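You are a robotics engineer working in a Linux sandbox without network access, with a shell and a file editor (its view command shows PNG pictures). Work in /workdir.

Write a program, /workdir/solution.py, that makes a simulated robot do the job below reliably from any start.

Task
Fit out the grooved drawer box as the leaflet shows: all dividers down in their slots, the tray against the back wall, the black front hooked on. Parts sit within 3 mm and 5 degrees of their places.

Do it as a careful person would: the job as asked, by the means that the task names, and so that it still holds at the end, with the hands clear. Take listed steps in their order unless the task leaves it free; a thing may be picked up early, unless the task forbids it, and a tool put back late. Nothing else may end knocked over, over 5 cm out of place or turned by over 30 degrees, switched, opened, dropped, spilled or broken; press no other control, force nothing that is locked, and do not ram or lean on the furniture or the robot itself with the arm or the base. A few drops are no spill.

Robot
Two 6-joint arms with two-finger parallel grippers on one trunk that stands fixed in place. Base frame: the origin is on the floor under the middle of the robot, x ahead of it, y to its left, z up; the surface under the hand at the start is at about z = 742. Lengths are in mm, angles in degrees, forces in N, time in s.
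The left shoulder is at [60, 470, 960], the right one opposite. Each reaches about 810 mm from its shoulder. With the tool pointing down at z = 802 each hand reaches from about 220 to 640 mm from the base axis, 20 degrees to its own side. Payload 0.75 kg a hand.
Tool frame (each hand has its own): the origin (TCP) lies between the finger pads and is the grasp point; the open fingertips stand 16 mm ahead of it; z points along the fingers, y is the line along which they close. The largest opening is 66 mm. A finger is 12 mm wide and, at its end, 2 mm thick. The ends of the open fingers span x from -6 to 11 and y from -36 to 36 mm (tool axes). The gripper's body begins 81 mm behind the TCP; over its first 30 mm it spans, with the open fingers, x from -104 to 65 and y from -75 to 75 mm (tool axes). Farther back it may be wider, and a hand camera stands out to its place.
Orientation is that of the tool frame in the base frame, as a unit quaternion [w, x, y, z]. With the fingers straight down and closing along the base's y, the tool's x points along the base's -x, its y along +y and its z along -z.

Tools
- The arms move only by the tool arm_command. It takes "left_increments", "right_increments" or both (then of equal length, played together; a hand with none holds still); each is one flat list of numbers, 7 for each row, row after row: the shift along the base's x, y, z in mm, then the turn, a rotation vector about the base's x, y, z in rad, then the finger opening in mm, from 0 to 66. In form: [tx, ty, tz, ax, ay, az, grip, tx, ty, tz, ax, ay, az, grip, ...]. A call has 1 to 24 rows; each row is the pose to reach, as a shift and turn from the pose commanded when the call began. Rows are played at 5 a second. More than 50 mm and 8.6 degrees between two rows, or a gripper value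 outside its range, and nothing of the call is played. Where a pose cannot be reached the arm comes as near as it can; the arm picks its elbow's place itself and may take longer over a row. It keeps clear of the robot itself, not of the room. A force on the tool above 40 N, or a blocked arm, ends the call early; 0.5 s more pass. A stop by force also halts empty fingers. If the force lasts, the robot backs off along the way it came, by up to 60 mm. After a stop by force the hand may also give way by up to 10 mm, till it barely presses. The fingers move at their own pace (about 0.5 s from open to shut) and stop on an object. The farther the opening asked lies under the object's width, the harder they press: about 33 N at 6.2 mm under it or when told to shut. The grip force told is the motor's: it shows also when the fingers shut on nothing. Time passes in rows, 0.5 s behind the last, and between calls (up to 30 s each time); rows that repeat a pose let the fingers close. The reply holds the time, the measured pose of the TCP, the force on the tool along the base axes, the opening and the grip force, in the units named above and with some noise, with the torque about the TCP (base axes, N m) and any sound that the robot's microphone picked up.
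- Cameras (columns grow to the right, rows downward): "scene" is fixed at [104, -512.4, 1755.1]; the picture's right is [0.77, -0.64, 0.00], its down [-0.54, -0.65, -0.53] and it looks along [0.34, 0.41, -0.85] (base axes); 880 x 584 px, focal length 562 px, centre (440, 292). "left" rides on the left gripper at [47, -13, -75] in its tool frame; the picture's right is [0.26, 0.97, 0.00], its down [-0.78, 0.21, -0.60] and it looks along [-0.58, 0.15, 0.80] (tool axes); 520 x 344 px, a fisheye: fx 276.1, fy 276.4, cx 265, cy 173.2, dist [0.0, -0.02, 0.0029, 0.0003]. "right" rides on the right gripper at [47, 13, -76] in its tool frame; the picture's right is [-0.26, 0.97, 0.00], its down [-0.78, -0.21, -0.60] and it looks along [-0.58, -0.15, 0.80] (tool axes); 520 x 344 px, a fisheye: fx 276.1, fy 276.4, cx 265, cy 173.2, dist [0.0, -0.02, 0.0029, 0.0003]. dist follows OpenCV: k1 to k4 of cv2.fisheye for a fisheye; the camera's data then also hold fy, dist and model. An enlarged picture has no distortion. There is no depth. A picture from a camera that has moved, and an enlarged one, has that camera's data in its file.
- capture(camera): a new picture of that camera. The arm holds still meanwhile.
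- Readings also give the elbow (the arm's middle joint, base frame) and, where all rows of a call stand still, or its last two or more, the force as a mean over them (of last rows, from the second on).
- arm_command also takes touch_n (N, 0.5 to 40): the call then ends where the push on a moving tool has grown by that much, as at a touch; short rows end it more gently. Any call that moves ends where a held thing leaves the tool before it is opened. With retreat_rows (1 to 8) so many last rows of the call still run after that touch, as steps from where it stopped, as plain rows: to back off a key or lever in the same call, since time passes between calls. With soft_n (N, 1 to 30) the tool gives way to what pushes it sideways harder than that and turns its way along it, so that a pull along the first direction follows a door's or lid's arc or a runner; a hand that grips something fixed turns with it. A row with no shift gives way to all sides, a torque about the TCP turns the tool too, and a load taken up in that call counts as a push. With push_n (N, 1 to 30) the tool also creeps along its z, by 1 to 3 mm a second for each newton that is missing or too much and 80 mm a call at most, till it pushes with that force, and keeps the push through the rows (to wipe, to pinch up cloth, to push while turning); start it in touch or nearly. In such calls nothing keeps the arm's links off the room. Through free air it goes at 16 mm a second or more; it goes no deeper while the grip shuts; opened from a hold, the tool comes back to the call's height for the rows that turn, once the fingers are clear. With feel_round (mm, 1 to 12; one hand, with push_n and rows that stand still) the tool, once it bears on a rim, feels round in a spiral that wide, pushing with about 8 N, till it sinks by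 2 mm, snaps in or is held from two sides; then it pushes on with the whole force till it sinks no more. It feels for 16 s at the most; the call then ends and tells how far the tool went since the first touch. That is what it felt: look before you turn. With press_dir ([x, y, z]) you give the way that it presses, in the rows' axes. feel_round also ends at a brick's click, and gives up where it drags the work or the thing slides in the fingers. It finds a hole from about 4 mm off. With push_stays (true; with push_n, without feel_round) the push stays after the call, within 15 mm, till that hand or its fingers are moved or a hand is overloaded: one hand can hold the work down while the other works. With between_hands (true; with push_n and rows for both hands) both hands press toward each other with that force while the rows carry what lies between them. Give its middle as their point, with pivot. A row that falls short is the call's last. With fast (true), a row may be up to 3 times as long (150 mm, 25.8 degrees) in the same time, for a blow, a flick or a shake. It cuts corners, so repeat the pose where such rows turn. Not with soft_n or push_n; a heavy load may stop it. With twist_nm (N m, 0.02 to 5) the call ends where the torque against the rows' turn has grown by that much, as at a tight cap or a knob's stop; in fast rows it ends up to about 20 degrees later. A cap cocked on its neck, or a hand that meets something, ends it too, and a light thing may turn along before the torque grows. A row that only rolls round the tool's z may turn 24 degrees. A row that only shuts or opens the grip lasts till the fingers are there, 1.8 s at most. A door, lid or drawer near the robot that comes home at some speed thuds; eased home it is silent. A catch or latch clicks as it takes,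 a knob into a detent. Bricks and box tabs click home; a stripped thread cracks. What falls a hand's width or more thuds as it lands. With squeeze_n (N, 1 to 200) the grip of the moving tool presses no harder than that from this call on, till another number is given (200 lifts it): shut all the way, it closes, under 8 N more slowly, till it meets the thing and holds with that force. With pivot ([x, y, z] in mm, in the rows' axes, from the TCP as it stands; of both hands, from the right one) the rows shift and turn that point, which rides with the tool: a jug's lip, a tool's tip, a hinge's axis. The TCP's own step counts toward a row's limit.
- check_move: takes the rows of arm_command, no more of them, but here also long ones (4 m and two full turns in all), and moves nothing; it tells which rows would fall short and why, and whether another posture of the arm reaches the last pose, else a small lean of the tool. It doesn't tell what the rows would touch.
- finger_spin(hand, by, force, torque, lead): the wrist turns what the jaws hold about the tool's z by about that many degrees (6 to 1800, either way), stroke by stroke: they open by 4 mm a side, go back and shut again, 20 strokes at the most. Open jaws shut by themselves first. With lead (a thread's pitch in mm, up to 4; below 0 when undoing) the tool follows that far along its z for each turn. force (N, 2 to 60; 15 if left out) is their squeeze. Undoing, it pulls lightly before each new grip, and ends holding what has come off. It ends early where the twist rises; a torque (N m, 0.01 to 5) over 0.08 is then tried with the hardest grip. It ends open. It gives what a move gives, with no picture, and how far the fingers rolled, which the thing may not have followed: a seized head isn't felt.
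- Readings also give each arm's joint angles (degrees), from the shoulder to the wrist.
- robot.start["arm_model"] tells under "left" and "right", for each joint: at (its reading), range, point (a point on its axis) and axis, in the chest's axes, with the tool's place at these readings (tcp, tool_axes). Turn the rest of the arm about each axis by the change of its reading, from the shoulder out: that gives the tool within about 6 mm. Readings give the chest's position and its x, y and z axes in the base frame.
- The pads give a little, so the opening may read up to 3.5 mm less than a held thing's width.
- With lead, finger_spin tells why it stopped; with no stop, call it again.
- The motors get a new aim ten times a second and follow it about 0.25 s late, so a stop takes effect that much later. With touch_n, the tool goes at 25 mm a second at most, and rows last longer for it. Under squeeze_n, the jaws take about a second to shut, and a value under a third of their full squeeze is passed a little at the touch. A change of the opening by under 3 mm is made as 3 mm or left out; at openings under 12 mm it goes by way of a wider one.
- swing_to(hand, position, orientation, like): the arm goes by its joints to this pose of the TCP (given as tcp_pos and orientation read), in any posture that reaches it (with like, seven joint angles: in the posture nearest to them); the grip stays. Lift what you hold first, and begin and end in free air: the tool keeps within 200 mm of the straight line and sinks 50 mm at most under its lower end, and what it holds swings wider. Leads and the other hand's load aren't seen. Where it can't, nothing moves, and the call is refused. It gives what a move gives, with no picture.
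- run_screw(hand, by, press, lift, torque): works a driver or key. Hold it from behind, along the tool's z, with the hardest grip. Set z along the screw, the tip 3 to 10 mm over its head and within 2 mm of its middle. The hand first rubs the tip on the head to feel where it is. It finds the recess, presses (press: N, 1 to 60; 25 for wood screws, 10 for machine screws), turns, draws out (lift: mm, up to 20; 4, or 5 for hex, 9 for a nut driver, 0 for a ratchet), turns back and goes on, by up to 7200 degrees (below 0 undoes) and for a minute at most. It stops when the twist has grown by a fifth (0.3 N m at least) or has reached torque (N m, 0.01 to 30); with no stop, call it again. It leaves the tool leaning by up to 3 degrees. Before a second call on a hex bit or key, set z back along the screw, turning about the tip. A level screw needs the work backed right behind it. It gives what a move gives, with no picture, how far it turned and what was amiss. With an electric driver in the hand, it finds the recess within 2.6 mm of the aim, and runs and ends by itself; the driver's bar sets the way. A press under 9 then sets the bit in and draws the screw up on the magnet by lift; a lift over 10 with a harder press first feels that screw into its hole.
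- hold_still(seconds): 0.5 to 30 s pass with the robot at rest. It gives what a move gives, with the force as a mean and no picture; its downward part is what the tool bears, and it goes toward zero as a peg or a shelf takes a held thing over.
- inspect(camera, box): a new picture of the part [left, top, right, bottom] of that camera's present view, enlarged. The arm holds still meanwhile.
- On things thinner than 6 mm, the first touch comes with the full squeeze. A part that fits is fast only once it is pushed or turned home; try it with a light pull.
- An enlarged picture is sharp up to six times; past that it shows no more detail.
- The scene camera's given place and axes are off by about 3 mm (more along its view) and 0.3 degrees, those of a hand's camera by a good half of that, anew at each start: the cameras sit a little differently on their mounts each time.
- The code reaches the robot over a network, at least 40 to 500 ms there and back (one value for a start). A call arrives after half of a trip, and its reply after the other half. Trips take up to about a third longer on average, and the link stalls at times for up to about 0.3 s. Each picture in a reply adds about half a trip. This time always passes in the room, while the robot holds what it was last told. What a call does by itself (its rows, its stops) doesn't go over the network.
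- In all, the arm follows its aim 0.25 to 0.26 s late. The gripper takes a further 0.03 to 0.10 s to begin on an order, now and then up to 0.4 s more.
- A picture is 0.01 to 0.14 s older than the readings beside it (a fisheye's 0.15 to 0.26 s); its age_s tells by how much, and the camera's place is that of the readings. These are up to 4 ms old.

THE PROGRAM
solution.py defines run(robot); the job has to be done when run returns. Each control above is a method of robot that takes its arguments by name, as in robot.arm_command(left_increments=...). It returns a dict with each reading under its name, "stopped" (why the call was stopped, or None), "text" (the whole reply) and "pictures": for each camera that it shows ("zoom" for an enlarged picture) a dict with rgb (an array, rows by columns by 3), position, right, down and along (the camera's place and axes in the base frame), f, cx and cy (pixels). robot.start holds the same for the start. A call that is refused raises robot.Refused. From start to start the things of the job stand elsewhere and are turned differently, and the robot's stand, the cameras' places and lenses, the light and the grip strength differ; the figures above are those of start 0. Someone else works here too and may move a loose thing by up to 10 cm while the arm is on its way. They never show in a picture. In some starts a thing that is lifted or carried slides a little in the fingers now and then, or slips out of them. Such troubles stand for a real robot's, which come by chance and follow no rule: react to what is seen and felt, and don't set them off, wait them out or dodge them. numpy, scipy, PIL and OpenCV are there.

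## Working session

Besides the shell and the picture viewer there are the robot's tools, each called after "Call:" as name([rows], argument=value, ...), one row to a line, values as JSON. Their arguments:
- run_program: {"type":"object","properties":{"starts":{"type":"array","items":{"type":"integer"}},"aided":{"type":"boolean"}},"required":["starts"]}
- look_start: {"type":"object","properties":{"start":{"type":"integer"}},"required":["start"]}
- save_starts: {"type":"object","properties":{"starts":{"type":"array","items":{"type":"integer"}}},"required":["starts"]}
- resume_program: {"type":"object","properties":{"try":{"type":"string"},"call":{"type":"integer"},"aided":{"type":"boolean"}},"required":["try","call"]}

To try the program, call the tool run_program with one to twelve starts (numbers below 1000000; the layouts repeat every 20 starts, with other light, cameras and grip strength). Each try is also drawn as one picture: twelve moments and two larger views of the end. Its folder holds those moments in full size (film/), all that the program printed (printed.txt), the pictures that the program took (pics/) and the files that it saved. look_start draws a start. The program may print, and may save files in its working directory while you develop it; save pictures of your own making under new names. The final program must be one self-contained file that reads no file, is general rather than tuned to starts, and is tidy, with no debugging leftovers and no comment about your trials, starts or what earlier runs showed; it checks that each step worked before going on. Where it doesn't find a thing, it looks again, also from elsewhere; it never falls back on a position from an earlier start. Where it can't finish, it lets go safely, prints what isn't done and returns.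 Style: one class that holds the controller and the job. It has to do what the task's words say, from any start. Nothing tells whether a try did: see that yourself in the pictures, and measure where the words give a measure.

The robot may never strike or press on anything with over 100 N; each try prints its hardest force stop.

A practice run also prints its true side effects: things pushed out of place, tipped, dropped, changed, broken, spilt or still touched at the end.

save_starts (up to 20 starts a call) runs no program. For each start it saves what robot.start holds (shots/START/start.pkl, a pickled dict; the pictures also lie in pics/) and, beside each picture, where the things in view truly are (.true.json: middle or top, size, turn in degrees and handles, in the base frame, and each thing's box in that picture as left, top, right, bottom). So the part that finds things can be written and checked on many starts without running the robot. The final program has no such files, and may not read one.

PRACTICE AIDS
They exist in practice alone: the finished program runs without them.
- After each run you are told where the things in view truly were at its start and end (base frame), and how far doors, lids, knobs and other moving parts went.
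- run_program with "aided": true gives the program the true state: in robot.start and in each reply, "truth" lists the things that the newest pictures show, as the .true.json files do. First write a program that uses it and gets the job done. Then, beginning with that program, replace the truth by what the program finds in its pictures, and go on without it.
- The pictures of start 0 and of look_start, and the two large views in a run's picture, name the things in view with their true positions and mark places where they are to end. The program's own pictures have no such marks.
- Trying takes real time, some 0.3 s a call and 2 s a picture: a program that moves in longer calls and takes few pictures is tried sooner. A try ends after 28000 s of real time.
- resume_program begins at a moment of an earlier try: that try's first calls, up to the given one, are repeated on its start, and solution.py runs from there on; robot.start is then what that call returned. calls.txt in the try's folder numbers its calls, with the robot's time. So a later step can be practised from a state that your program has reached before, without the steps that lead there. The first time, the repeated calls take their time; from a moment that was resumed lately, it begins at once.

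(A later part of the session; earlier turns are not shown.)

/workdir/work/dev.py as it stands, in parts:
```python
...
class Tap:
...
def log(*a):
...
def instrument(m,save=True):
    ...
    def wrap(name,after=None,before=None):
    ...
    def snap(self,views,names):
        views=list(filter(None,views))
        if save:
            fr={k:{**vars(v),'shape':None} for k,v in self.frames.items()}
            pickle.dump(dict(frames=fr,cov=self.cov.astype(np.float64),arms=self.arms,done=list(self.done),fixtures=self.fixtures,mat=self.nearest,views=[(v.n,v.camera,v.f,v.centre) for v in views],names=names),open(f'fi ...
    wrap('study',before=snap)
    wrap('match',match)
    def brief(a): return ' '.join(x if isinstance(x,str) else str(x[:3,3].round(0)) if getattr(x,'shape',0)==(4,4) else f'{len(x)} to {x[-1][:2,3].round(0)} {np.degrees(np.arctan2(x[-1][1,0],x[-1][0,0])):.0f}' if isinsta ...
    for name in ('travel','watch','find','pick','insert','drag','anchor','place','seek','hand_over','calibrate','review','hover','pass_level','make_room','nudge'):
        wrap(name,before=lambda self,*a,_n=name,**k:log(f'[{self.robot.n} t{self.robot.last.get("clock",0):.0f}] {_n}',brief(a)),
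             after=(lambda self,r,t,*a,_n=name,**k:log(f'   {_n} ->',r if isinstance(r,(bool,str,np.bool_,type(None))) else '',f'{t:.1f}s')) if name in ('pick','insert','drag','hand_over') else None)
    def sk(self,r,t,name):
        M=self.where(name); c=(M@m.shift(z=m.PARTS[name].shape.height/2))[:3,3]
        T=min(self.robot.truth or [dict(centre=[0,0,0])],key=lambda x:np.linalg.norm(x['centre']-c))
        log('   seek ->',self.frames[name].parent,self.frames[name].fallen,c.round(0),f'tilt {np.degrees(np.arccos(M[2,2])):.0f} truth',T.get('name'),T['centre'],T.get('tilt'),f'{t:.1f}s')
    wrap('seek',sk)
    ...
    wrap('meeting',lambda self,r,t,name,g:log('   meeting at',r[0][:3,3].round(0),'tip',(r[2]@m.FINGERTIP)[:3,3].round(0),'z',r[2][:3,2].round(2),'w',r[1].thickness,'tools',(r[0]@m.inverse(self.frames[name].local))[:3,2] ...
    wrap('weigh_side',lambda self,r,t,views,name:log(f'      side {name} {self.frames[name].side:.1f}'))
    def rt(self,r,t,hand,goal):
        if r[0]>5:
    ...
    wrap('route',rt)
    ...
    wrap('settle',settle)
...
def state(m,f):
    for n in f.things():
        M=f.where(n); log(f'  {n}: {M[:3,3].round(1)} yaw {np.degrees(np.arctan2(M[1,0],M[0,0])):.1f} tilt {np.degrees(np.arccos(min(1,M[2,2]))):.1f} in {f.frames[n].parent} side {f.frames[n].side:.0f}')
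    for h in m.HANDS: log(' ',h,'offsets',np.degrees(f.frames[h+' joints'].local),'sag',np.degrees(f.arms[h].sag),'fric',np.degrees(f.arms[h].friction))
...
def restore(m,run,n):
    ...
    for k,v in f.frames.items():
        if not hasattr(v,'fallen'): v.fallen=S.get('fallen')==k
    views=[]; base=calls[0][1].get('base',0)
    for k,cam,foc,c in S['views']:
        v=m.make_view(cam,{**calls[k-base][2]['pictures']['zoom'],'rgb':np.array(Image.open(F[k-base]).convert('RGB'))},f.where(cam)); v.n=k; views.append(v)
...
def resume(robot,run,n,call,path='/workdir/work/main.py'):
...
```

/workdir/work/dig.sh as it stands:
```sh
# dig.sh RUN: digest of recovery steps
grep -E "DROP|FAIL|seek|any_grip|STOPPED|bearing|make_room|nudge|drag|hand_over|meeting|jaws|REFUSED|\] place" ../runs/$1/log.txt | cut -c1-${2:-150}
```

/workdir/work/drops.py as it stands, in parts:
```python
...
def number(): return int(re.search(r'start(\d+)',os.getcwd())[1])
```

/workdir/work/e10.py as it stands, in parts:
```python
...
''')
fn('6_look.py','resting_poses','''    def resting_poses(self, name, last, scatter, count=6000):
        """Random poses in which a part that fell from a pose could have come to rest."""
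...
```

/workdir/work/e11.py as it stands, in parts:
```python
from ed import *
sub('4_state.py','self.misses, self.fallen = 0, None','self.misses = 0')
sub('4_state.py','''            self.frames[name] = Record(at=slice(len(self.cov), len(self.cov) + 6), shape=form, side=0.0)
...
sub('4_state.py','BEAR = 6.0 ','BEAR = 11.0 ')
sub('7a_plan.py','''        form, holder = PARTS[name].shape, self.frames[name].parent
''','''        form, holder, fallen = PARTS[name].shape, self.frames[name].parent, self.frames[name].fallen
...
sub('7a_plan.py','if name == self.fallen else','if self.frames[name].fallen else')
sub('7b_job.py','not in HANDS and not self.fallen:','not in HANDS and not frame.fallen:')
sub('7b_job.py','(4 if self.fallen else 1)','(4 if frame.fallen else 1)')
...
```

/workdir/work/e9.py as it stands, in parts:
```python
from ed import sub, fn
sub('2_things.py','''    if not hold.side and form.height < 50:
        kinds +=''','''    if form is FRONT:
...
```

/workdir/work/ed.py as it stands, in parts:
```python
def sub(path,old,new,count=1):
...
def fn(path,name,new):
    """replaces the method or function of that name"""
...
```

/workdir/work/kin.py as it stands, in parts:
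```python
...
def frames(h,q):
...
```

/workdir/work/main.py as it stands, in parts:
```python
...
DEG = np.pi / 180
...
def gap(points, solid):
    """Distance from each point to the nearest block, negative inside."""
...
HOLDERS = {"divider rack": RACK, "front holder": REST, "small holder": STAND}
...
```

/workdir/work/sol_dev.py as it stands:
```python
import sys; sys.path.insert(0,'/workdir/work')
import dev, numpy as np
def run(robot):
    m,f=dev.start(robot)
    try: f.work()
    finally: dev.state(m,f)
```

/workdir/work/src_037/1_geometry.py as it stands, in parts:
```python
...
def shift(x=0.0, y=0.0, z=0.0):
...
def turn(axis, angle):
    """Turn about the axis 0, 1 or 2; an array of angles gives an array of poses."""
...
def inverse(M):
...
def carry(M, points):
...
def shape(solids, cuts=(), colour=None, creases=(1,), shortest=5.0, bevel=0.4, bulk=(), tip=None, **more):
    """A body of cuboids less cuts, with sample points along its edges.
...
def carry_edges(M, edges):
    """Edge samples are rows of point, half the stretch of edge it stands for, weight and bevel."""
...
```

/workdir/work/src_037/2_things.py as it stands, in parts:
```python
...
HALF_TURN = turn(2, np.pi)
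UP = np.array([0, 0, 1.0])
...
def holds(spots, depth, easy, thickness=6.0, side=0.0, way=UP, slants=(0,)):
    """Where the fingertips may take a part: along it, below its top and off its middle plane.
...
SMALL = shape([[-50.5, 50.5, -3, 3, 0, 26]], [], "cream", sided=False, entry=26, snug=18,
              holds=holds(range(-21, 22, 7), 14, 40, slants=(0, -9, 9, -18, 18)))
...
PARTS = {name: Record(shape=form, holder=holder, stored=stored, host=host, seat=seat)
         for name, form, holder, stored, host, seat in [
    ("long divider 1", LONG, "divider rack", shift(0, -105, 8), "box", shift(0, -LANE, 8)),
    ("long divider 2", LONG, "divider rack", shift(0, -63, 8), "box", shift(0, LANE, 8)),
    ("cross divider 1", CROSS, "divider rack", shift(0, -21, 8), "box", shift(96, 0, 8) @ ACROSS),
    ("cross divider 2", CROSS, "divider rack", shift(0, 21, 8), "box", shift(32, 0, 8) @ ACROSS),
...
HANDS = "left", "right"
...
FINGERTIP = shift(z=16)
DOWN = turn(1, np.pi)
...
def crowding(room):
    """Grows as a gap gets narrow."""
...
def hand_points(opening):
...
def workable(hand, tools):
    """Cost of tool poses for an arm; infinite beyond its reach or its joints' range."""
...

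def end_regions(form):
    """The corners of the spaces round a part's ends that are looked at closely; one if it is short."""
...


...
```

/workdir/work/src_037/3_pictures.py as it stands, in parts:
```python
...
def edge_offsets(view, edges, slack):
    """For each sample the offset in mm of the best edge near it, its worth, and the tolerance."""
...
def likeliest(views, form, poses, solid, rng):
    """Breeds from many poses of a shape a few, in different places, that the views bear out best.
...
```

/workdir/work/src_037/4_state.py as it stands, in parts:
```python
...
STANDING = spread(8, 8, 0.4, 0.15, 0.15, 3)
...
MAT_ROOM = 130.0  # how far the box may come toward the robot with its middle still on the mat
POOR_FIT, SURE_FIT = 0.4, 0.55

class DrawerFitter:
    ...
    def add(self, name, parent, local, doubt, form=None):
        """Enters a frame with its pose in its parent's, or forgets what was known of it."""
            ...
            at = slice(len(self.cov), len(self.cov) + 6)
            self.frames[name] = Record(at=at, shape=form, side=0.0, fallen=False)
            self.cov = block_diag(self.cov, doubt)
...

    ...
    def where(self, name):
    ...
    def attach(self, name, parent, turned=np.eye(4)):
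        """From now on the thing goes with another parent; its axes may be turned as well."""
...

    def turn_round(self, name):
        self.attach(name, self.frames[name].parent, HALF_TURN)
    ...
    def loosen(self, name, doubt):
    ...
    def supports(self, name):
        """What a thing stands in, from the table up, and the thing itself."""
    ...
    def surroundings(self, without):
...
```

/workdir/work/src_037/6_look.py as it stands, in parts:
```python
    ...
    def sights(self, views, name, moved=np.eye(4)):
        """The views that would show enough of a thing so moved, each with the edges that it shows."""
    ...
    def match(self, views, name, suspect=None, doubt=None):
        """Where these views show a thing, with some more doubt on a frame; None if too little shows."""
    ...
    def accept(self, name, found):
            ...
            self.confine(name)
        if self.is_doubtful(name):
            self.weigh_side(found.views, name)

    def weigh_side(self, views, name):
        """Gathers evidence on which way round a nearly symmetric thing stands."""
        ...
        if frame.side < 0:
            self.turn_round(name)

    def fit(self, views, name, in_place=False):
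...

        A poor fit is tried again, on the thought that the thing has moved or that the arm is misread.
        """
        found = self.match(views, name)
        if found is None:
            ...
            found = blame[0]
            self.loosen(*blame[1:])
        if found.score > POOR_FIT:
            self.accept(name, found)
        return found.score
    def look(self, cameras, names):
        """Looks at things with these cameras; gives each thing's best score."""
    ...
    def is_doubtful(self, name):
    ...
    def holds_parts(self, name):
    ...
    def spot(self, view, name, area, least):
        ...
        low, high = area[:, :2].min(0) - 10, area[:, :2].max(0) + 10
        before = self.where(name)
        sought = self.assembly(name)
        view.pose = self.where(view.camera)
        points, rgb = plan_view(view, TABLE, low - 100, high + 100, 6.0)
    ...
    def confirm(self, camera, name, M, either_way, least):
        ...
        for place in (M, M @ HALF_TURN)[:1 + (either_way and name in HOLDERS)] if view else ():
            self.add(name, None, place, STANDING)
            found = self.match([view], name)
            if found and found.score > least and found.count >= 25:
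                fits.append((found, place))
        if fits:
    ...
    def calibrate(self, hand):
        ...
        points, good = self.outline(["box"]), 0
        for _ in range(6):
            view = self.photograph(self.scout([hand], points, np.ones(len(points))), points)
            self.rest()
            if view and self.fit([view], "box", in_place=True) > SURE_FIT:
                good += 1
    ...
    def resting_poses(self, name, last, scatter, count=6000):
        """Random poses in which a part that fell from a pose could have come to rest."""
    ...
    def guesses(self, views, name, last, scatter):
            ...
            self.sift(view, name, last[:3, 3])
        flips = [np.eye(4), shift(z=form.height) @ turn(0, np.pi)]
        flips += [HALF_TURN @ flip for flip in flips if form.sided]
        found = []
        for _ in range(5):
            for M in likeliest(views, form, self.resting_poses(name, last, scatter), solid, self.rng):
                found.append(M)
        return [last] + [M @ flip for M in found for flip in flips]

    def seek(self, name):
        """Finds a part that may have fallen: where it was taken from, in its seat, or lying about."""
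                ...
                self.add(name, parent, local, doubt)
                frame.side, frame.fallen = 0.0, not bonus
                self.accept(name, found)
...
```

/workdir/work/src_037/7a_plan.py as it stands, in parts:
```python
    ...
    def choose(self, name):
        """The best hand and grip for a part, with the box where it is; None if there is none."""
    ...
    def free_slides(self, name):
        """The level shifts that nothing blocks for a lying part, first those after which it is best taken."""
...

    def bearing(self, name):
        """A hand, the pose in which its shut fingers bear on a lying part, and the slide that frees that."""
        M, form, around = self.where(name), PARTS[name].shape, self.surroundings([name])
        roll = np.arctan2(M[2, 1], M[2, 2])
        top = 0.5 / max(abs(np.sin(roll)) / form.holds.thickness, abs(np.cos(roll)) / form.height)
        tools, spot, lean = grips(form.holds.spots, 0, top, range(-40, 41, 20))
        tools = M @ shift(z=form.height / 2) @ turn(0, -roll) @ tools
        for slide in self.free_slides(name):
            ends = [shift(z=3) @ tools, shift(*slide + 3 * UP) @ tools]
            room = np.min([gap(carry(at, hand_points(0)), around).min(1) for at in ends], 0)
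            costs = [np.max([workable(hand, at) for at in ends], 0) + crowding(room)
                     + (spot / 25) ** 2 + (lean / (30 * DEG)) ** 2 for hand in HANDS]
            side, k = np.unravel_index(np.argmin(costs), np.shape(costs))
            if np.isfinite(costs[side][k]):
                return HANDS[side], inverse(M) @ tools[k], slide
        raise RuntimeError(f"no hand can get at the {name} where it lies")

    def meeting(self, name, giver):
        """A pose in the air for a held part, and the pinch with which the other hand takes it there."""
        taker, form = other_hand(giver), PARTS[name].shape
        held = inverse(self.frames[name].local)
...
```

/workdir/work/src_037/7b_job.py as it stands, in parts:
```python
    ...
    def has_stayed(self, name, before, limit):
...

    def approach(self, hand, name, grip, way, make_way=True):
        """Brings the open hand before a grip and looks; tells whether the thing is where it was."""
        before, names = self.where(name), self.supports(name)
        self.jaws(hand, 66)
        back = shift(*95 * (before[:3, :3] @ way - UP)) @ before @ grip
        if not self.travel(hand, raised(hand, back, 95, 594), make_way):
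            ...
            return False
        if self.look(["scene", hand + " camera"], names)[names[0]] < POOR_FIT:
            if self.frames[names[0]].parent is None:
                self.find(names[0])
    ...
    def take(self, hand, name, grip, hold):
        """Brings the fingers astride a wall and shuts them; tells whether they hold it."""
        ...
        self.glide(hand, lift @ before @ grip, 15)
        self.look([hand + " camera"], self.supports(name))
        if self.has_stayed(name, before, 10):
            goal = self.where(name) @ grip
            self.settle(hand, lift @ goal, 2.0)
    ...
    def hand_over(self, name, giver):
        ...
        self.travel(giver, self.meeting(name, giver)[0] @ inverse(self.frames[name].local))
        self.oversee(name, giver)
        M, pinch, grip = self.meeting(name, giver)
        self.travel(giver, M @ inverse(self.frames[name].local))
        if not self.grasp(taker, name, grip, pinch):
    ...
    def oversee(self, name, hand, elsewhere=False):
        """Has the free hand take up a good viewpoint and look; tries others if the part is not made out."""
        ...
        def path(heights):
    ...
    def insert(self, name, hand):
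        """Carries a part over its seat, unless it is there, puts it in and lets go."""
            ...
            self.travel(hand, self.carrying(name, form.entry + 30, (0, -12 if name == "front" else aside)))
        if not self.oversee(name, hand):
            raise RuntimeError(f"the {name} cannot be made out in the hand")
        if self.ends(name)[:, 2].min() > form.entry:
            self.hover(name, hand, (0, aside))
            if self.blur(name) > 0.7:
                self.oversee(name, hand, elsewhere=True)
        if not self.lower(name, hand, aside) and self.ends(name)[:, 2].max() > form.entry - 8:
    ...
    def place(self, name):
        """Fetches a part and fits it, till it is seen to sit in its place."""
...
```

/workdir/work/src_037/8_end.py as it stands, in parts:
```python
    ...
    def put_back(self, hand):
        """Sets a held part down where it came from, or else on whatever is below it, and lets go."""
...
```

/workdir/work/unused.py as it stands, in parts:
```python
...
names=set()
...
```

View /workdir/work/v.png

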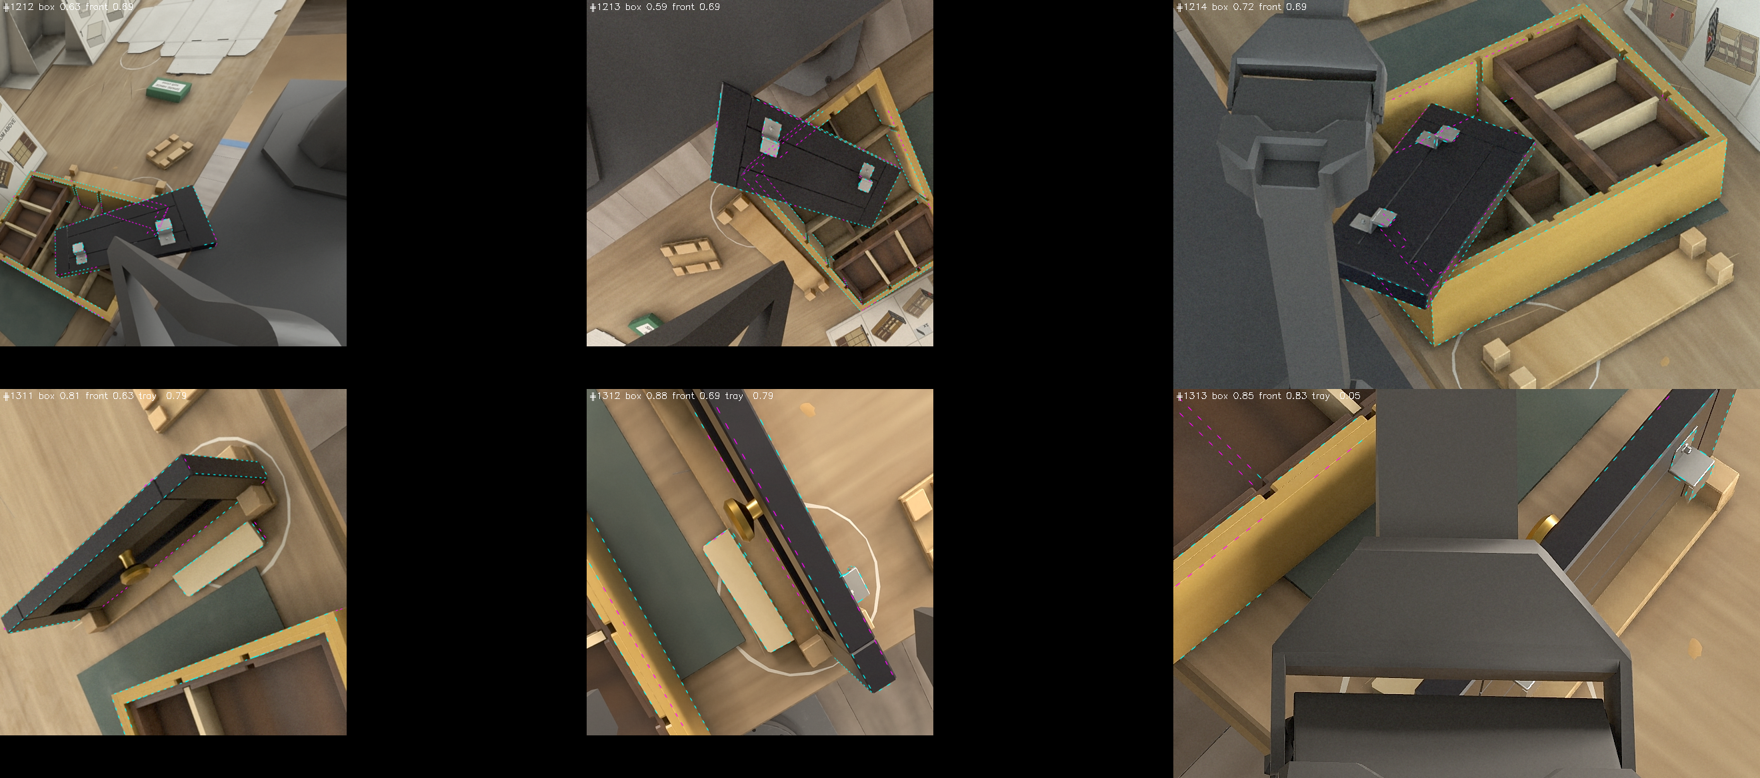

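```bash
cd /workdir/work; cat > e12.py <<'EOF'
from ed import *
sub('2_things.py','''def end_regions(form):''','''def flips(form):
    """The ways in which a shape may be mistaken: as it is, turned round, upside down, and both."""
    upside_down = shift(z=form.height) @ turn(0, np.pi)
    return np.eye(4), HALF_TURN, upside_down, HALF_TURN @ upside_down


def end_regions(form):''')
sub('4_state.py','Record(at=at, shape=form, side=0.0, fallen=False)','Record(at=at, shape=form, votes=np.zeros(4), fallen=False, strayed=False)')
fn('4_state.py','turn_round','''    def flip(self, name, way=1):
        """Takes a thing to stand in another of its flips."""
        frame = self.frames[name]
        self.attach(name, frame.parent, flips(frame.shape)[way])
        votes = frame.votes[np.arange(4) ^ (way if frame.shape.sided else way & 2)]
        frame.votes = votes - votes[0]

    def rivals(self, name):
        """The other flips in which a thing would look different and might be; only a fall upends it."""
        frame = self.frames[name]
        upended = frame.fallen and frame.shape is not SMALL
        ways = zip((1, 2, 3), (frame.shape.sided, upended, frame.shape.sided and upended))
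        return [] if self.holds_parts(name) else [way for way, possible in ways if possible]

    def reconsider(self, name):
        """Flips a thing if its pictures speak for that; tells whether they do."""
        way = max([0, *self.rivals(name)], key=lambda way: self.frames[name].votes[way])
        if way:
            self.flip(name, way)
        return bool(way)
''')
sub('6_look.py','''        if self.is_doubtful(name):
            self.weigh_side(found.views, name)
''','''        self.weigh_flips(found.views, name)
''')
fn('6_look.py','weigh_side','''    def weigh_flips(self, views, name):
        """Gathers votes on which way round a nearly symmetric thing stands, till they are clear."""
        M, frame = self.where(name), self.frames[name]

        def backing(way):
            moved = M @ flips(frame.shape)[way] @ inverse(M)
            return sum((edge_offsets(view, carry_edges(moved, edges), 1.2)[1] - 0.4).sum()
                       for view, edges in self.sights(views, name, moved))

        for way in self.rivals(name):
            if frame.votes[way] > -25:
                frame.votes[way] += backing(way) - backing(0)
        if frame.parent not in HANDS:
            self.reconsider(name)
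''')
fn('6_look.py','is_doubtful','')
sub('6_look.py','frame.side, frame.fallen = 0.0, not bonus','frame.votes, frame.fallen = np.zeros(4), not bonus')
sub('6_look.py','''        flips = [np.eye(4), shift(z=form.height) @ turn(0, np.pi)]
        flips += [HALF_TURN @ flip for flip in flips if form.sided]
        found = []
        for _ in range(5):
            for M in likeliest(views, form, self.resting_poses(name, last, scatter), solid, self.rng):
                found.append(M)
        return [last] + [M @ flip for M in found for flip in flips]
''','''        found = [likeliest(views, form, self.resting_poses(name, last, scatter), solid, self.rng)
                 for _ in range(5)]
        return [last] + [M @ flip for M in np.concatenate(found) for flip in flips(form)[::2 - form.sided]]
''')
sub('6_look.py','''            self.loosen(*blame[1:])
''','''            self.loosen(*blame[1:])
            self.frames[name].strayed |= parent is None and not in_place and np.abs(found.twist).max() > 5
''')
sub('6_look.py','''            self.add(name, None, place, STANDING)
            self.accept(name, found)
        return bool(fits)''','''            self.add(name, None, place, STANDING)
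            self.accept(name, found)
            self.frames[name].strayed = False
        return bool(fits)''')
sub('7b_job.py','''    def approach(self, hand, name, grip, way, make_way=True):''','''    def is_lost(self, name, score):
        """Whether a look did not show a thing, or only after a jump, which may mistake one wall for another."""
        return score < POOR_FIT or self.frames[name].strayed

    def approach(self, hand, name, grip, way, make_way=True):''')
sub('7b_job.py','''        if self.look(["scene", hand + " camera"], names)[names[0]] < POOR_FIT:
''','''        if self.is_lost(names[0], self.look(["scene", hand + " camera"], names)[names[0]]):
''')
sub('7b_job.py','''        before = self.where(name)
        way = before[:3, :3] @ hold.way
''','''        before, names = self.where(name), self.supports(name)
        way = before[:3, :3] @ hold.way
''')
sub('7b_job.py','''        self.look([hand + " camera"], self.supports(name))
        if self.has_stayed(name, before, 10):
''','''        score = self.look([hand + " camera"], names)[names[0]]
        if self.has_stayed(name, before, 10) and not (score and self.is_lost(names[0], 1.5 * score)):
''')
sub('7b_job.py','self.turn_round(name)','self.flip(name)',2)
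sub('7b_job.py','''        self.oversee(name, giver)
''','''        self.oversee(name, giver)
        self.reconsider(name)
''')
sub('7b_job.py','''        for _ in range(6):
            option = self.choose(name)
''','''        for _ in range(6):
            self.reconsider(name)
            option = self.choose(name)
''')
sub('7b_job.py','''        if not self.oversee(name, hand):
            raise RuntimeError(f"the {name} cannot be made out in the hand")
''','''        if not self.oversee(name, hand):
            self.put_back(hand)
            return self.seek(name)
        if self.reconsider(name):
            return
''')
fn('7a_plan.py','bearing','''    def bearing(self, name):
        """A hand, the pose in which its shut fingers bear on a lying part, and the slide that frees that."""
        M, form, around = self.where(name), PARTS[name].shape, self.surroundings([name])
        roll = np.arctan2(M[2, 1], M[2, 2])
        top = 0.5 / max(abs(np.sin(roll)) / form.holds.thickness, abs(np.cos(roll)) / form.height)
        spot, way, lean, spin = np.transpose(list(product(
            form.holds.spots, np.arange(4) * 90 * DEG, np.array([0, 20, 40]) * DEG, np.arange(4) * 90 * DEG)))
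        tools = turn(2, way) @ turn(1, lean) @ DOWN @ turn(2, spin) @ inverse(FINGERTIP)
        tools[:, :3, 3] += np.outer(spot, [1, 0, 0]) + top * UP
        tools = M @ shift(z=form.height / 2) @ turn(0, -roll) @ tools
        for slide in self.free_slides(name):
            ends = [shift(z=3) @ tools, shift(*slide + 3 * UP) @ tools]
            room = np.min([gap(carry(at, hand_points(0)), around).min(1) for at in ends], 0)
            costs = [np.max([workable(hand, at) for at in ends], 0) + crowding(room)
                     + (spot / 25) ** 2 + (lean / (30 * DEG)) ** 2 for hand in HANDS]
            side, k = np.unravel_index(np.argmin(costs), np.shape(costs))
            if np.isfinite(costs[side][k]):
                return HANDS[side], inverse(M) @ tools[k], slide
        raise RuntimeError(f"no hand can get at the {name} where it lies")
''')
EOF
python3 e12.py; python3 - <<'EOF'
s=open('/workdir/work/dev.py').read()
s=s.replace("""wrap('weigh_side',lambda self,r,t,views,name:log(f'      side {name} {self.frames[name].side:.1f}'))""","""wrap('weigh_flips',lambda self,r,t,views,name:any(self.frames[name].votes[k]>-25 for k in self.rivals(name)) and log(f'      side {name} {self.frames[name].votes.round(1)}'))
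    wrap('flip',lambda self,r,t,name,way=1:log(f'      FLIP {name} {way}'))""")
s=s.replace("side {f.frames[n].side:.0f}","votes {f.frames[n].votes.round()}")
s=s.replace("""        if not hasattr(v,'fallen'): v.fallen=S.get('fallen')==k
""","""        if not hasattr(v,'fallen'): v.fallen=S.get('fallen')==k
        if not hasattr(v,'votes'): v.votes=np.array([0,-v.side,0,0.]); v.strayed=False
""")
s=s.replace("'make_room','nudge')","'make_room','nudge','put_back')")
open('/workdir/work/dev.py','w').write(s)
EOF
python3 dev.py; python3 unused.py; awk 'length>110{print FILENAME": "FNR}' src/*; cat sol_res.py
cat > b2.py <<'EOF'
"""scores of the close look in take()"""
import glob,re,numpy as np
out=[]
for run in sorted(glob.glob('/workdir/runs/037_*')+glob.glob('/workdir/runs/02[5-8]_*')):
    try: L=open(run+'/log.txt').read().split('\n')
    except: continue
    for i,l in enumerate(L):
        if ' settle ' in l and L[i-1].startswith(('    #','      side')):
            j=i-1
            while L[j].startswith('      side'): j-=1
            tag=L[j].split()[0]; grp=[x for x in L[j-12:j+1] if x.split()[:1]==[tag]]
            first=re.match(r'    #\w+ (.*?)( wide| arm)?:',grp[0])
            if not first: continue
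            sc=[float(g[1]) for x in grp if (g:=re.match(r'    #\w+ '+first[1]+r'(?: wide| arm)?: ([\d.]+)',x))]
            if sc: out.append((max(sc),run[-12:],grp[0][:60]))
out.sort(); print(len(out)); [print(o) for o in out[:14]]
EOF
python3 b2.py
```

```text
unused ['__init__', 'run']
1879 112
src/7b_job.py: 9
import sys; sys.path.insert(0,'/workdir/work')
import dev, drops, numpy as np
CASES={180:('029_start180',174,179,'long divider 1',(504,252)),
       183:('029_start183',207,212,'long divider 2',(501,294)),
       199:('029_start199',276,281,'front',(496,-316)),
       188:('029_start188',103,108,'long divider 1',(462,274))}
def run(robot):
    r,n,call,name,xy=CASES[drops.number()]
    m,f=dev.resume(robot,r,n,call)
    P=m.PARTS[name]; M=f.where(P.holder)@P.stored; M[:3,3]=*xy,790
    f.add(name,None,M,m.FALLEN)
    old=f.pick
    def first(name):
        f.pick=old; f.seek(name)
    f.pick=first
    try: f.place(name); print('ok')
    finally: dev.state(m,f)
620
(0.07, '027_start164', '    #557r tray: 0.07 n80 d[-0.  -0.1 -0. ][ 0. -0. -0.]')
(0.21, '026_start145', '    #68r box: 0.10 n98 d[ 0.1  0.4 -0.2][-0. -0.  0.]')
(0.23, '026_start142', '    #578r tray: 0.07 n118 d[ 0.1 -0.1  0. ][ 0. -0.  0.]')
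(0.4, '037_start212', '    #576l box: 0.28 n15 d[-0.1 -0.1  0.2][0. 0. 0.]')
(0.47, '025_start104', '    #190l divider rack: 0.47 n139 d[-0.1  0.2  0.1][ 0. -0. ')
(0.49, '025_start104', '    #123l divider rack: 0.47 n213 d[-0.   0.  -0.4][ 0.1  0.')
(0.49, '026_start144', '    #152l divider rack: 0.49 n185 d[-0.3  0.2  0.1][ 0.1 -0.')
(0.5, '027_start164', '    #148l divider rack: 0.50 n119 d[-0.3 -0.1  0.2][ 0.  -0.')
(0.51, '027_start151', '    #188l divider rack: 0.51 n187 d[ 0.2 -0.4 -0.1][-0. -0. ')
(0.52, '026_start142', '    #203l divider rack: 0.50 n190 d[-0.1  0.1 -0. ][ 0.   0.')
(0.52, '028_start178', '    #90l divider rack: 0.50 n132 d[ 0.2 -0.9  0.5][ 0. -0.  ')
(0.53, '025_start136', '    #213l divider rack: 0.53 n135 d[-0.  -0.   0.3][ 0.  -0.')
(0.53, '026_start141', '    #175l divider rack: 0.53 n199 d[0.5 0.2 0.1][-0.1  0.  -')
(0.53, '026_start156', '    #160l divider rack: 0.53 n138 d[-0.2  0.4  0. ][ 0. -0. ')
```

```bash
cd /workdir/work; cat > e13.py <<'EOF'
from ed import *
fn('7b_job.py','is_lost','')
sub('7b_job.py','''        if self.is_lost(names[0], self.look(["scene", hand + " camera"], names)[names[0]]):
''','''        if self.look(["scene", hand + " camera"], names)[names[0]] < POOR_FIT or self.frames[names[0]].strayed:
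''')
sub('7b_job.py','''        if self.look(["scene", hand + " camera"], names)[names[0]] < POOR_FIT or self.frames[names[0]].strayed:
''','''        score = self.look(["scene", hand + " camera"], names)[names[0]]
        if score < POOR_FIT or self.frames[names[0]].strayed:
''')
sub('7b_job.py','''not (score and self.is_lost(names[0], 1.5 * score)):''','''not (0 < score < NO_FIT or self.frames[names[0]].strayed):''')
sub('4_state.py','POOR_FIT, SURE_FIT = 0.4, 0.55','NO_FIT, POOR_FIT, SURE_FIT = 0.3, 0.4, 0.55')
sub('6_look.py','''            self.frames[name].strayed |= parent is None and not in_place and np.abs(found.twist).max() > 5
''','''            if parent is None and name not in HOLDERS and not in_place and np.abs(found.twist).max() > 5:
                self.frames[name].strayed = True
''')
sub('6_look.py','''        A poor fit is tried again, on the thought that the thing has moved or that the arm is misread.
''','''        A poor fit is tried again, on the thought that the thing has moved or that the arm is misread.
        A thing that has strayed far is to be searched anew before it is taken: its walls look alike.
''')
EOF
python3 e13.py; python3 dev.py; python3 unused.py; awk 'length>110{print FILENAME": "FNR}' src/*; sed -n 1,45p src/7b_job.py
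cat > sol_res.py <<'EOF'
import sys; sys.path.insert(0,'/workdir/work')
import dev, drops, numpy as np
CASES={216:('037_start216',540,545,'short divider 1'),
       212:('037_start212',1311,1315,'tray divider 2'),
       215:('037_start215',794,796,'tray')}
def run(robot):
    r,n,call,name=CASES[drops.number()]
    m,f=dev.resume(robot,r,n,call)
    if name=='short divider 1':
        f.frames[name].fallen=True; f.add(name,None,m.shift(499,287,850)@m.turn(2,1.0),m.FALLEN)
    if name=='tray divider 2':
        f.add(name,None,m.shift(431,-195,790),m.FALLEN)
    try: f.place(name); print('ok')
    finally: dev.state(m,f)
EOF
grep -nE "^(54[0-7]|131[0-6]|79[3-8])[ :]" ../runs/037_start216/calls.txt | cut -c1-100 | head -8;  grep -E "^ *(131[0-6])[ :]" ../runs/037_start212/calls.txt | cut -c1-100; ls ../runs/037_start216/fits | grep -E "s54"; ls ../runs/037_start212/fits | grep -E "s131"; ls ../runs/037_start215/fits | grep s79; head -3 ../runs/037_start216/calls.txt | cut -c1-150
```

```text
unused ['run', '__init__']

    # ------------------------------------------------------------ taking hold

    def has_stayed(self, name, before, limit):
        change = difference(self.where(name), before)
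        return np.linalg.norm(change[:3]) < limit and np.linalg.norm(change[3:]) < limit / 150

    def approach(self, hand, name, grip, way, make_way=True):
        """Brings the open hand before a grip and looks; tells whether the thing is where it was."""
        before, names = self.where(name), self.supports(name)
        self.jaws(hand, 66)
        back = shift(*95 * (before[:3, :3] @ way - UP)) @ before @ grip
        if not self.travel(hand, raised(hand, back, 95, 594), make_way):
            self.misses += 1
            return False
        score = self.look(["scene", hand + " camera"], names)[names[0]]
        if score < POOR_FIT or self.frames[names[0]].strayed:
            if self.frames[names[0]].parent is None:
                self.find(names[0])
            return False
        return self.has_stayed(name, before, 15)

    def take(self, hand, name, grip, hold):
        """Brings the fingers astride a wall and shuts them; tells whether they hold it."""
        before, names = self.where(name), self.supports(name)
        way = before[:3, :3] @ hold.way
        lift = shift(*(hold.depth + 12) * way)
        self.jaws(hand, hold.opening)
        self.glide(hand, lift @ before @ grip, 15)
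        score = self.look([hand + " camera"], names)[names[0]]
        if self.has_stayed(name, before, 10) and not (0 < score < NO_FIT or self.frames[names[0]].strayed):
            goal = self.where(name) @ grip
            self.settle(hand, lift @ goal, 2.0)
            self.glide(hand, goal, 6, learn=False)
            if abs(difference(self.where(hand), goal)[:3] @ way) < 7:
                self.settle(hand, goal, 1.2, tries=2)
            if (abs(difference(self.where(hand), goal)[:3] @ way) < 4
                    and -3.5 < self.jaws(hand, 0) - hold.thickness < 3):
                return True
            self.misses += 1
        self.withdraw(hand, hold.opening, 45 * way)
        return False

    def grasp(self, hand, name, grip, hold, true=None):
        """Takes hold of a part, which goes with the hand from then on and comes to lie true in it."""
540:540 1408.8 s inspect
541:541 1409.5 s inspect
542:542 1410.0 s inspect
543:543 1411.7 s hold_still
544:544 1413.3 s hold_still
545:545 1414.7 s hold_still
546:546 1416.1 s hold_still
547:547 1447.6 s arm_command
1310 3054.1 s arm_command
1311 3054.4 s inspect
1312 3054.8 s inspect
1313 3055.2 s inspect
1314 3056.8 s hold_still
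1315 3058.2 s hold_still
1316 3093.9 s arm_command
s54.pkl
s540.pkl
s1311.pkl
s794.pkl
s799.pkl
1 1.4 s swing_to
2 7.1 s arm_command
3 12.7 s arm_command
```

```bash
cd /workdir/work; sed -i 's/540,545/540,546/' sol_res.py; cp sol_res.py ../solution.py; cp -r src src_038; cat drops.py | head -20
```

```text
"""dev only: lets a part fall at a chosen moment"""
import os,re,dev,numpy as np
def arm(m,f,plan):
    """plan: {part: (phase, share)}; phase 1 lift, 2 carry, 3 coming down to the rim"""
    old=f.follow; count={}
    def follow(paths,learn=True,pause=True):
        hand=list(paths)[0]; name=f.held(hand)
        if name in plan:
            count[name]=count.get(name,0)+1; phase,share=plan[name]
            if count[name]==phase:
                del plan[name]; path=list(paths[hand]); k=max(1,int(len(path)*share)); a=f.arms[hand]
                old({hand:path[:k]},False,False); a.grip=m.PARTS[name].shape.holds.thickness+8
                dev.log(f'[{f.robot.n} t0] DROP',name,f.where(name)[:3,3].round(0))
                old({hand:(path[k:]+[path[-1]])[:1]},False,False); a.onward=None; f.jaws(hand,0)
        return old(paths,learn,pause)
    f.follow=follow
def number(): return int(re.search(r'start(\d+)',os.getcwd())[1])
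```

Call:
resume_program(try="runs/037_start216", call=546, aided=true)

```text
start 216: the program ran to its end; ended at 1679 s after 107 calls; force stops 0; side effects: none; picture: runs/038_start216/film.png
truly, at the start (base frame, mm): grooved drawer box middle [495.0, 10.0, 784.0], turned 170.0 degrees; long divider middle [497.0, 261.0, 769.0], turned -7.0 degrees; cross divider middle [507.0, 344.0, 769.0], turned -7.0 degrees; short divider middle [518.0, 428.0, 769.0], turned -7.0 degrees; long divider middle [502.0, 303.0, 769.0], turned -7.0 degrees; cross divider middle [513.0, 386.0, 769.0], turned -7.0 degrees; short divider middle [523.0, 469.0, 769.0], turned -7.0 degrees; top tray middle [625.0, -431.0, 755.0], turned -95.0 degrees; tray divider middle [409.0, -418.0, 761.0], turned 33.0 degrees; tray divider middle [433.0, -454.0, 761.0], turned 33.0 degrees; hook-on drawer front middle [429.0, -294.0, 805.0], turned -92.0 degrees; front holder middle [429.0, -295.0, 754.0], turned -92.0 degrees; small holder middle [421.0, -436.0, 747.0], turned -57.0 degrees; divider holder middle [510.0, 365.0, 751.0], turned -97.0 degrees
truly, at the end (base frame, mm): grooved drawer box middle [403.0, 53.0, 784.0], turned -171.0 degrees; long divider middle [397.0, 89.0, 771.0], turned 9.0 degrees; cross divider middle [308.0, 39.0, 771.0], turned -81.0 degrees; short divider middle [429.0, 98.0, 771.0], turned 99.0 degrees; long divider middle [408.0, 16.0, 771.0], turned 9.0 degrees; cross divider middle [371.0, 48.0, 771.0], turned 99.0 degrees; short divider middle [523.0, 469.0, 769.0], turned -7.0 degrees; top tray middle [625.0, -431.0, 755.0], turned -95.0 degrees; tray divider middle [409.0, -418.0, 761.0], turned 33.0 degrees;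 tray divider middle [433.0, -454.0, 761.0], turned 33.0 degrees; hook-on drawer front middle [429.0, -294.0, 805.0], turned -92.0 degrees; divider holder middle [510.0, 365.0, 751.0], turned -97.0 degrees; front holder middle [429.0, -295.0, 754.0], turned -92.0 degrees; drawer leaflet middle [818.0, 106.0, 873.0], turned -84.0 degrees
truly, parts that move: white mailer left inner wall turns from 90 (shut) to 0 (open) degrees: 0 at the start, 0 to 0 on the way, 0 at the end; white mailer left wall top turns from 90 (shut) to 0 (open) degrees: 0 at the start, 0 to 0 on the way, 0 at the end; white mailer left front ear turns from 90 (shut) to 0 (open) degrees: -0 at the start, -0 to -0 on the way, -0 at the end
ok
```

Call:
resume_program(try="runs/037_start215", call=796, aided=true)

```text
start 215: the program ran to its end; ended at 1772 s after 72 calls; force stops 0; side effects: none; picture: runs/039_start215/film.png
truly, at the start (base frame, mm): grooved drawer box middle [517.0, -114.0, 784.0], turned -175.0 degrees; long divider middle [577.0, 162.0, 769.0], turned -4.0 degrees; cross divider middle [583.0, 246.0, 769.0], turned -4.0 degrees; short divider middle [589.0, 330.0, 769.0], turned -4.0 degrees; long divider middle [580.0, 204.0, 769.0], turned -4.0 degrees; cross divider middle [586.0, 288.0, 769.0], turned -4.0 degrees; short divider middle [591.0, 372.0, 769.0], turned -4.0 degrees; top tray middle [635.0, -517.0, 755.0], turned -94.0 degrees; tray divider middle [432.0, -526.0, 761.0], turned -29.0 degrees; tray divider middle [410.0, -564.0, 761.0], turned -29.0 degrees; hook-on drawer front middle [484.0, -386.0, 805.0], turned -93.0 degrees; front holder middle [484.0, -387.0, 754.0], turned -93.0 degrees
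truly, at the end (base frame, mm): grooved drawer box middle [420.0, -129.0, 784.0], turned -74.0 degrees; long divider middle [384.0, -139.0, 771.0], turned -74.0 degrees; cross divider middle [446.0, -221.0, 771.0], turned 16.0 degrees; short divider middle [372.0, -109.0, 771.0], turned -164.0 degrees; long divider middle [456.0, -119.0, 771.0], turned -75.0 degrees; cross divider middle [428.0, -160.0, 771.0], turned 15.0 degrees; short divider middle [434.0, -26.0, 771.0], turned 16.0 degrees; top tray middle [449.0, -229.0, 807.0], turned -74.0 degrees; tray divider middle [432.0, -526.0, 761.0], turned -29.0 degrees; tray divider middle [410.0, -564.0, 761.0], turned -29.0 degrees; hook-on drawer front middle [484.0, -386.0, 805.0], turned -93.0 degrees; front holder middle [484.0, -387.0, 754.0], turned -93.0 degrees; small holder middle [421.0, -545.0, 747.0], turned -119.0 degrees; drawer leaflet middle [839.0, -153.0, 873.0], turned -92.0 degrees
truly, parts that move: white mailer left inner wall turns from 90 (shut) to 0 (open) degrees: 0 at the start, 0 to 0 on the way, 0 at the end; white mailer left front ear turns from 90 (shut) to 0 (open) degrees: -0 at the start, -0 to -0 on the way, -0 at the end; white mailer left wall top turns from 90 (shut) to 0 (open) degrees: 0 at the start, 0 to 0 on the way, 0 at the end
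ok
```

Call:
resume_program(try="runs/037_start212", call=1315, aided=true)

```text
start 212: the program crashed; ended at 4725 s after 433 calls; force stops 0; side effects: none; picture: runs/040_start212/film.png
truly, at the start (base frame, mm): grooved drawer box middle [550.0, 36.0, 784.0], turned 60.0 degrees; long divider middle [571.0, 319.0, 769.0], turned 5.0 degrees; cross divider middle [565.0, 403.0, 769.0], turned 5.0 degrees; short divider middle [558.0, 487.0, 769.0], turned 5.0 degrees; long divider middle [568.0, 361.0, 769.0], turned 5.0 degrees; cross divider middle [561.0, 445.0, 769.0], turned 5.0 degrees; short divider middle [555.0, 529.0, 769.0], turned 5.0 degrees; top tray middle [593.0, -394.0, 755.0], turned -91.0 degrees; tray divider middle [405.0, -358.0, 761.0], turned 3.0 degrees; tray divider middle [408.0, -402.0, 761.0], turned 3.0 degrees; hook-on drawer front middle [489.0, -236.0, 805.0], turned -88.0 degrees; front holder middle [489.0, -237.0, 754.0], turned -88.0 degrees; divider holder middle [563.0, 424.0, 751.0], turned -85.0 degrees
truly, at the end (base frame, mm): grooved drawer box middle [464.0, 51.0, 784.0], turned -98.0 degrees; long divider middle [428.0, 56.0, 771.0], turned -98.0 degrees; cross divider middle [452.0, -44.0, 771.0], turned -8.0 degrees; short divider middle [429.0, 89.0, 771.0], turned 172.0 degrees; long divider middle [501.0, 46.0, 771.0], turned 82.0 degrees; cross divider middle [461.0, 19.0, 771.0], turned 172.0 degrees; short divider middle [518.0, 141.0, 771.0], turned -9.0 degrees; top tray middle [449.0, -51.0, 807.0], turned -97.0 degrees; tray divider middle [484.0, -55.0, 809.0], turned 83.0 degrees; tray divider middle [389.0, -193.0, 743.0], turned 0.0 degrees; hook-on drawer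 front middle [489.0, -236.0, 805.0], turned -88.0 degrees; front holder middle [489.0, -237.0, 754.0], turned -88.0 degrees; small holder middle [407.0, -380.0, 747.0], turned -87.0 degrees
truly, parts that move: white mailer left inner wall turns from 90 (shut) to 0 (open) degrees: 0 at the start, 0 to 0 on the way, 0 at the end; white mailer left front ear turns from 90 (shut) to 0 (open) degrees: -0 at the start, -0 to -0 on the way, -0 at the end; white mailer left wall top turns from 90 (shut) to 0 (open) degrees: 0 at the start, 0 to 0 on the way, 0 at the end; white mailer left outer wall turns from 90 (shut) to 0 (open) degrees: 0 at the start, 0 to 0 on the way, 0 at the end; white mailer front wall turns from 90 (shut) to 0 (open) degrees: 0 at the start, 0 to 0 on the way, 0 at the end
Traceback (most recent call last):
  File "solution.py", line 13, in run
    try: f.place(name); print('ok')
         ~~~~~~~^^^^^^
  File "/workdir/work/dev.py", line 50, in new
    t=time.process_time(); r=old(self,*a,**k)
                             ~~~^^^^^^^^^^^^^
  File "/workdir/runs/040_start212/main.py", line 2241, in place
    raise RuntimeError(f"the {name} did not go in")
RuntimeError: the tray divider 2 did not go in
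```

```bash
cd /workdir/work; grep -E "side|FLIP|seek ->|hand_over|any_grip" ../runs/038_start216/log.txt | head -24 | cut -c1-130; echo; grep -vE "^    #.*(box|tray): 0.[6-9]" ../runs/039_start215/log.txt | head -24 | cut -c1-130; echo; bash dig.sh 040_start212 130| head -50
```

```text
      side short divider 1 [ 0.  -4.6 -5.8 -6.9]
   seek -> box True [510. 264. 757.] tilt 80 truth short divider [505.0, 264.0, 757.0] 84 19.6s
   any_grip left cost 4.4 tip [35. -2. 21.] z [ 0. -1. -0.] w 42.0 1.2s
      side short divider 1 [  0.   -7.5  -9.3 -12.2]
      side short divider 1 [  0.  -10.2 -12.4 -16.1]
[570 t1492] hand_over short divider 1 left
      side short divider 1 [  0.  -13.  -16.6 -20.3]
      side short divider 1 [  0.  -18.8 -26.5 -29.4]
      side short divider 1 [  0.  -21.2 -26.5 -29.4]
      side short divider 1 [  0.  -20.9 -26.5 -29.4]
      side short divider 1 [  0.  -23.  -26.5 -29.4]
   hand_over -> right 8.0s

    #794s tray: hidden
[797 t1668] place tray
[797 t1668] pick tray
[797 t1668] travel right [ 618. -562.  861.] True
    #799s tray: hidden
    #804r tray: 0.18 n85 d[0.  0.4 0.1][-0. -0.  0.]
    #804r tray wide: 0.69 n70 d[-23.1   8.6  -0.1][-0.1  0.   1. ]
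    #804r tray arm: 0.64 n78 d[-11.1   8.6  -3.8][0.  2.3 0.9]
   pick -> None 3.6s
[806 t1683] pick tray
[807 t1687] travel right [ 599. -553.  861.] True
    #809s tray: 0.25 n33 d[-0.1  0.2 -0. ][ 0.  -0.  -0.1]
    #809s tray: hidden
    #810r tray: 0.39 n103 d[-1.9 -0.1  0.1][0.1 0.  0. ]
    #810r tray wide: 0.41 n105 d[-2.3 -0.1  0.3][ 0.1 -0.   0. ]
    #810r tray arm: 0.45 n103 d[-3.1  0.4  4.1][0.5 0.5 0. ]
[811 t1692] find tray
   pick -> None 5.1s
[813 t1692] pick tray
      FLIP tray 1
[813 t1692] travel right [ 599. -552.  861.] True
    [821] settle True [-0.3  0.4  1.2] [-0.1   0.   -0.01] F[-2.5, -0.1, -0.7]
    [824] settle False [-0.6 -1.4 -0.8] [ 0.05  0.11 -0.09] F[3.7, -0.6, -2.0]
    [825] jaws right 7.4 32.7N

[1316 t3060] place tray divider 2
[1316 t3060] seek tray divider 2
   seek -> box True [ 432. -195.  747.] tilt 110 truth tray divider [437.0, -197.0, 747.0] 71 17.2s
   any_grip None
[1325 t3083] make_room tray divider 2
[1325 t3083] nudge tray divider 2
   bearing right tip [ 0. -3. 12.] z [-0.  1.  0.] slide [16. 18.  0.] 14.3s
    [1331] jaws right 0.0 17.6N
    [1334] jaws right 0.0 18.3N
[1336 t3140] seek tray divider 2
   seek -> box True [ 434. -194.  746.] tilt 72 truth tray divider [437.0, -197.0, 747.0] 71 18.6s
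   any_grip None
[1346 t3170] make_room tray divider 2
[1346 t3170] nudge tray divider 2
   bearing right tip [-7.  3. 14.] z [ 0.   -1.    0.04] slide [16. 18.  0.] 13.4s
    [1353] jaws right 0.0 17.4N
    [1356] jaws right 0.0 17.9N
[1358 t3232] seek tray divider 2
   seek -> box True [ 441. -188.  746.] tilt 104 truth tray divider [447.0, -188.0, 747.0] 71 20.7s
[1368 t3264] seek tray divider 2
   seek -> box True [ 441. -187.  746.] tilt 105 truth tray divider [447.0, -188.0, 747.0] 71 16.5s
   any_grip None
[1377 t3304] make_room tray divider 2
[1377 t3304] nudge tray divider 2
   bearing right tip [-21.   3.  12.] z [-0.   -0.82  0.58] slide [24.  1.  0.] 8.0s
    [1385] jaws right 0.0 18.8N
    [1388] jaws right 0.0 18.2N
[1390 t3366] seek tray divider 2
   seek -> box True [ 445. -186.  743.] tilt 91 truth tray divider [447.0, -190.0, 743.0] 90 20.9s
   any_grip None
[1399 t3390] make_room tray divider 2
[1399 t3390] nudge tray divider 2
   bearing right tip [-21.  -3.  13.] z [-0.    0.95 -0.32] slide [-17.  16.   0.] 11.9s
    [1406] jaws right 0.0 17.9N
    [1409] jaws right 0.0 17.6N
[1411 t3452] seek tray divider 2
   seek -> box True [ 443. -185.  745.] tilt 108 truth tray divider [447.0, -188.0, 747.0] 71 16.3s
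[1420 t3476] seek tray divider 2
   seek -> box True [ 444. -185.  742.] tilt 91 truth tray divider [448.0, -188.0, 743.0] 90 17.0s
   any_grip None
[1427 t3502] make_room tray divider 2
[1427 t3502] nudge tray divider 2
   bearing right tip [-7. -3. 13.] z [ 0.    0.95 -0.32] slide [-24.  -0.   0.] 10.6s
    [1433] jaws right 0.0 18.5N
    [1436] jaws right 0.0 18.0N
[1438 t3560] seek tray divider 2
   seek -> box True [ 420. -190.  743.] tilt 88 truth tray divider [425.0, -192.0, 743.0] 90 20.2s
   any_grip None
[1449 t3597] make_room tray divider 2
[1449 t3597] nudge tray divider 2
```

```bash
cd /workdir/work; cp sol_dev.py ../solution.py
```

```text
(no output)
```

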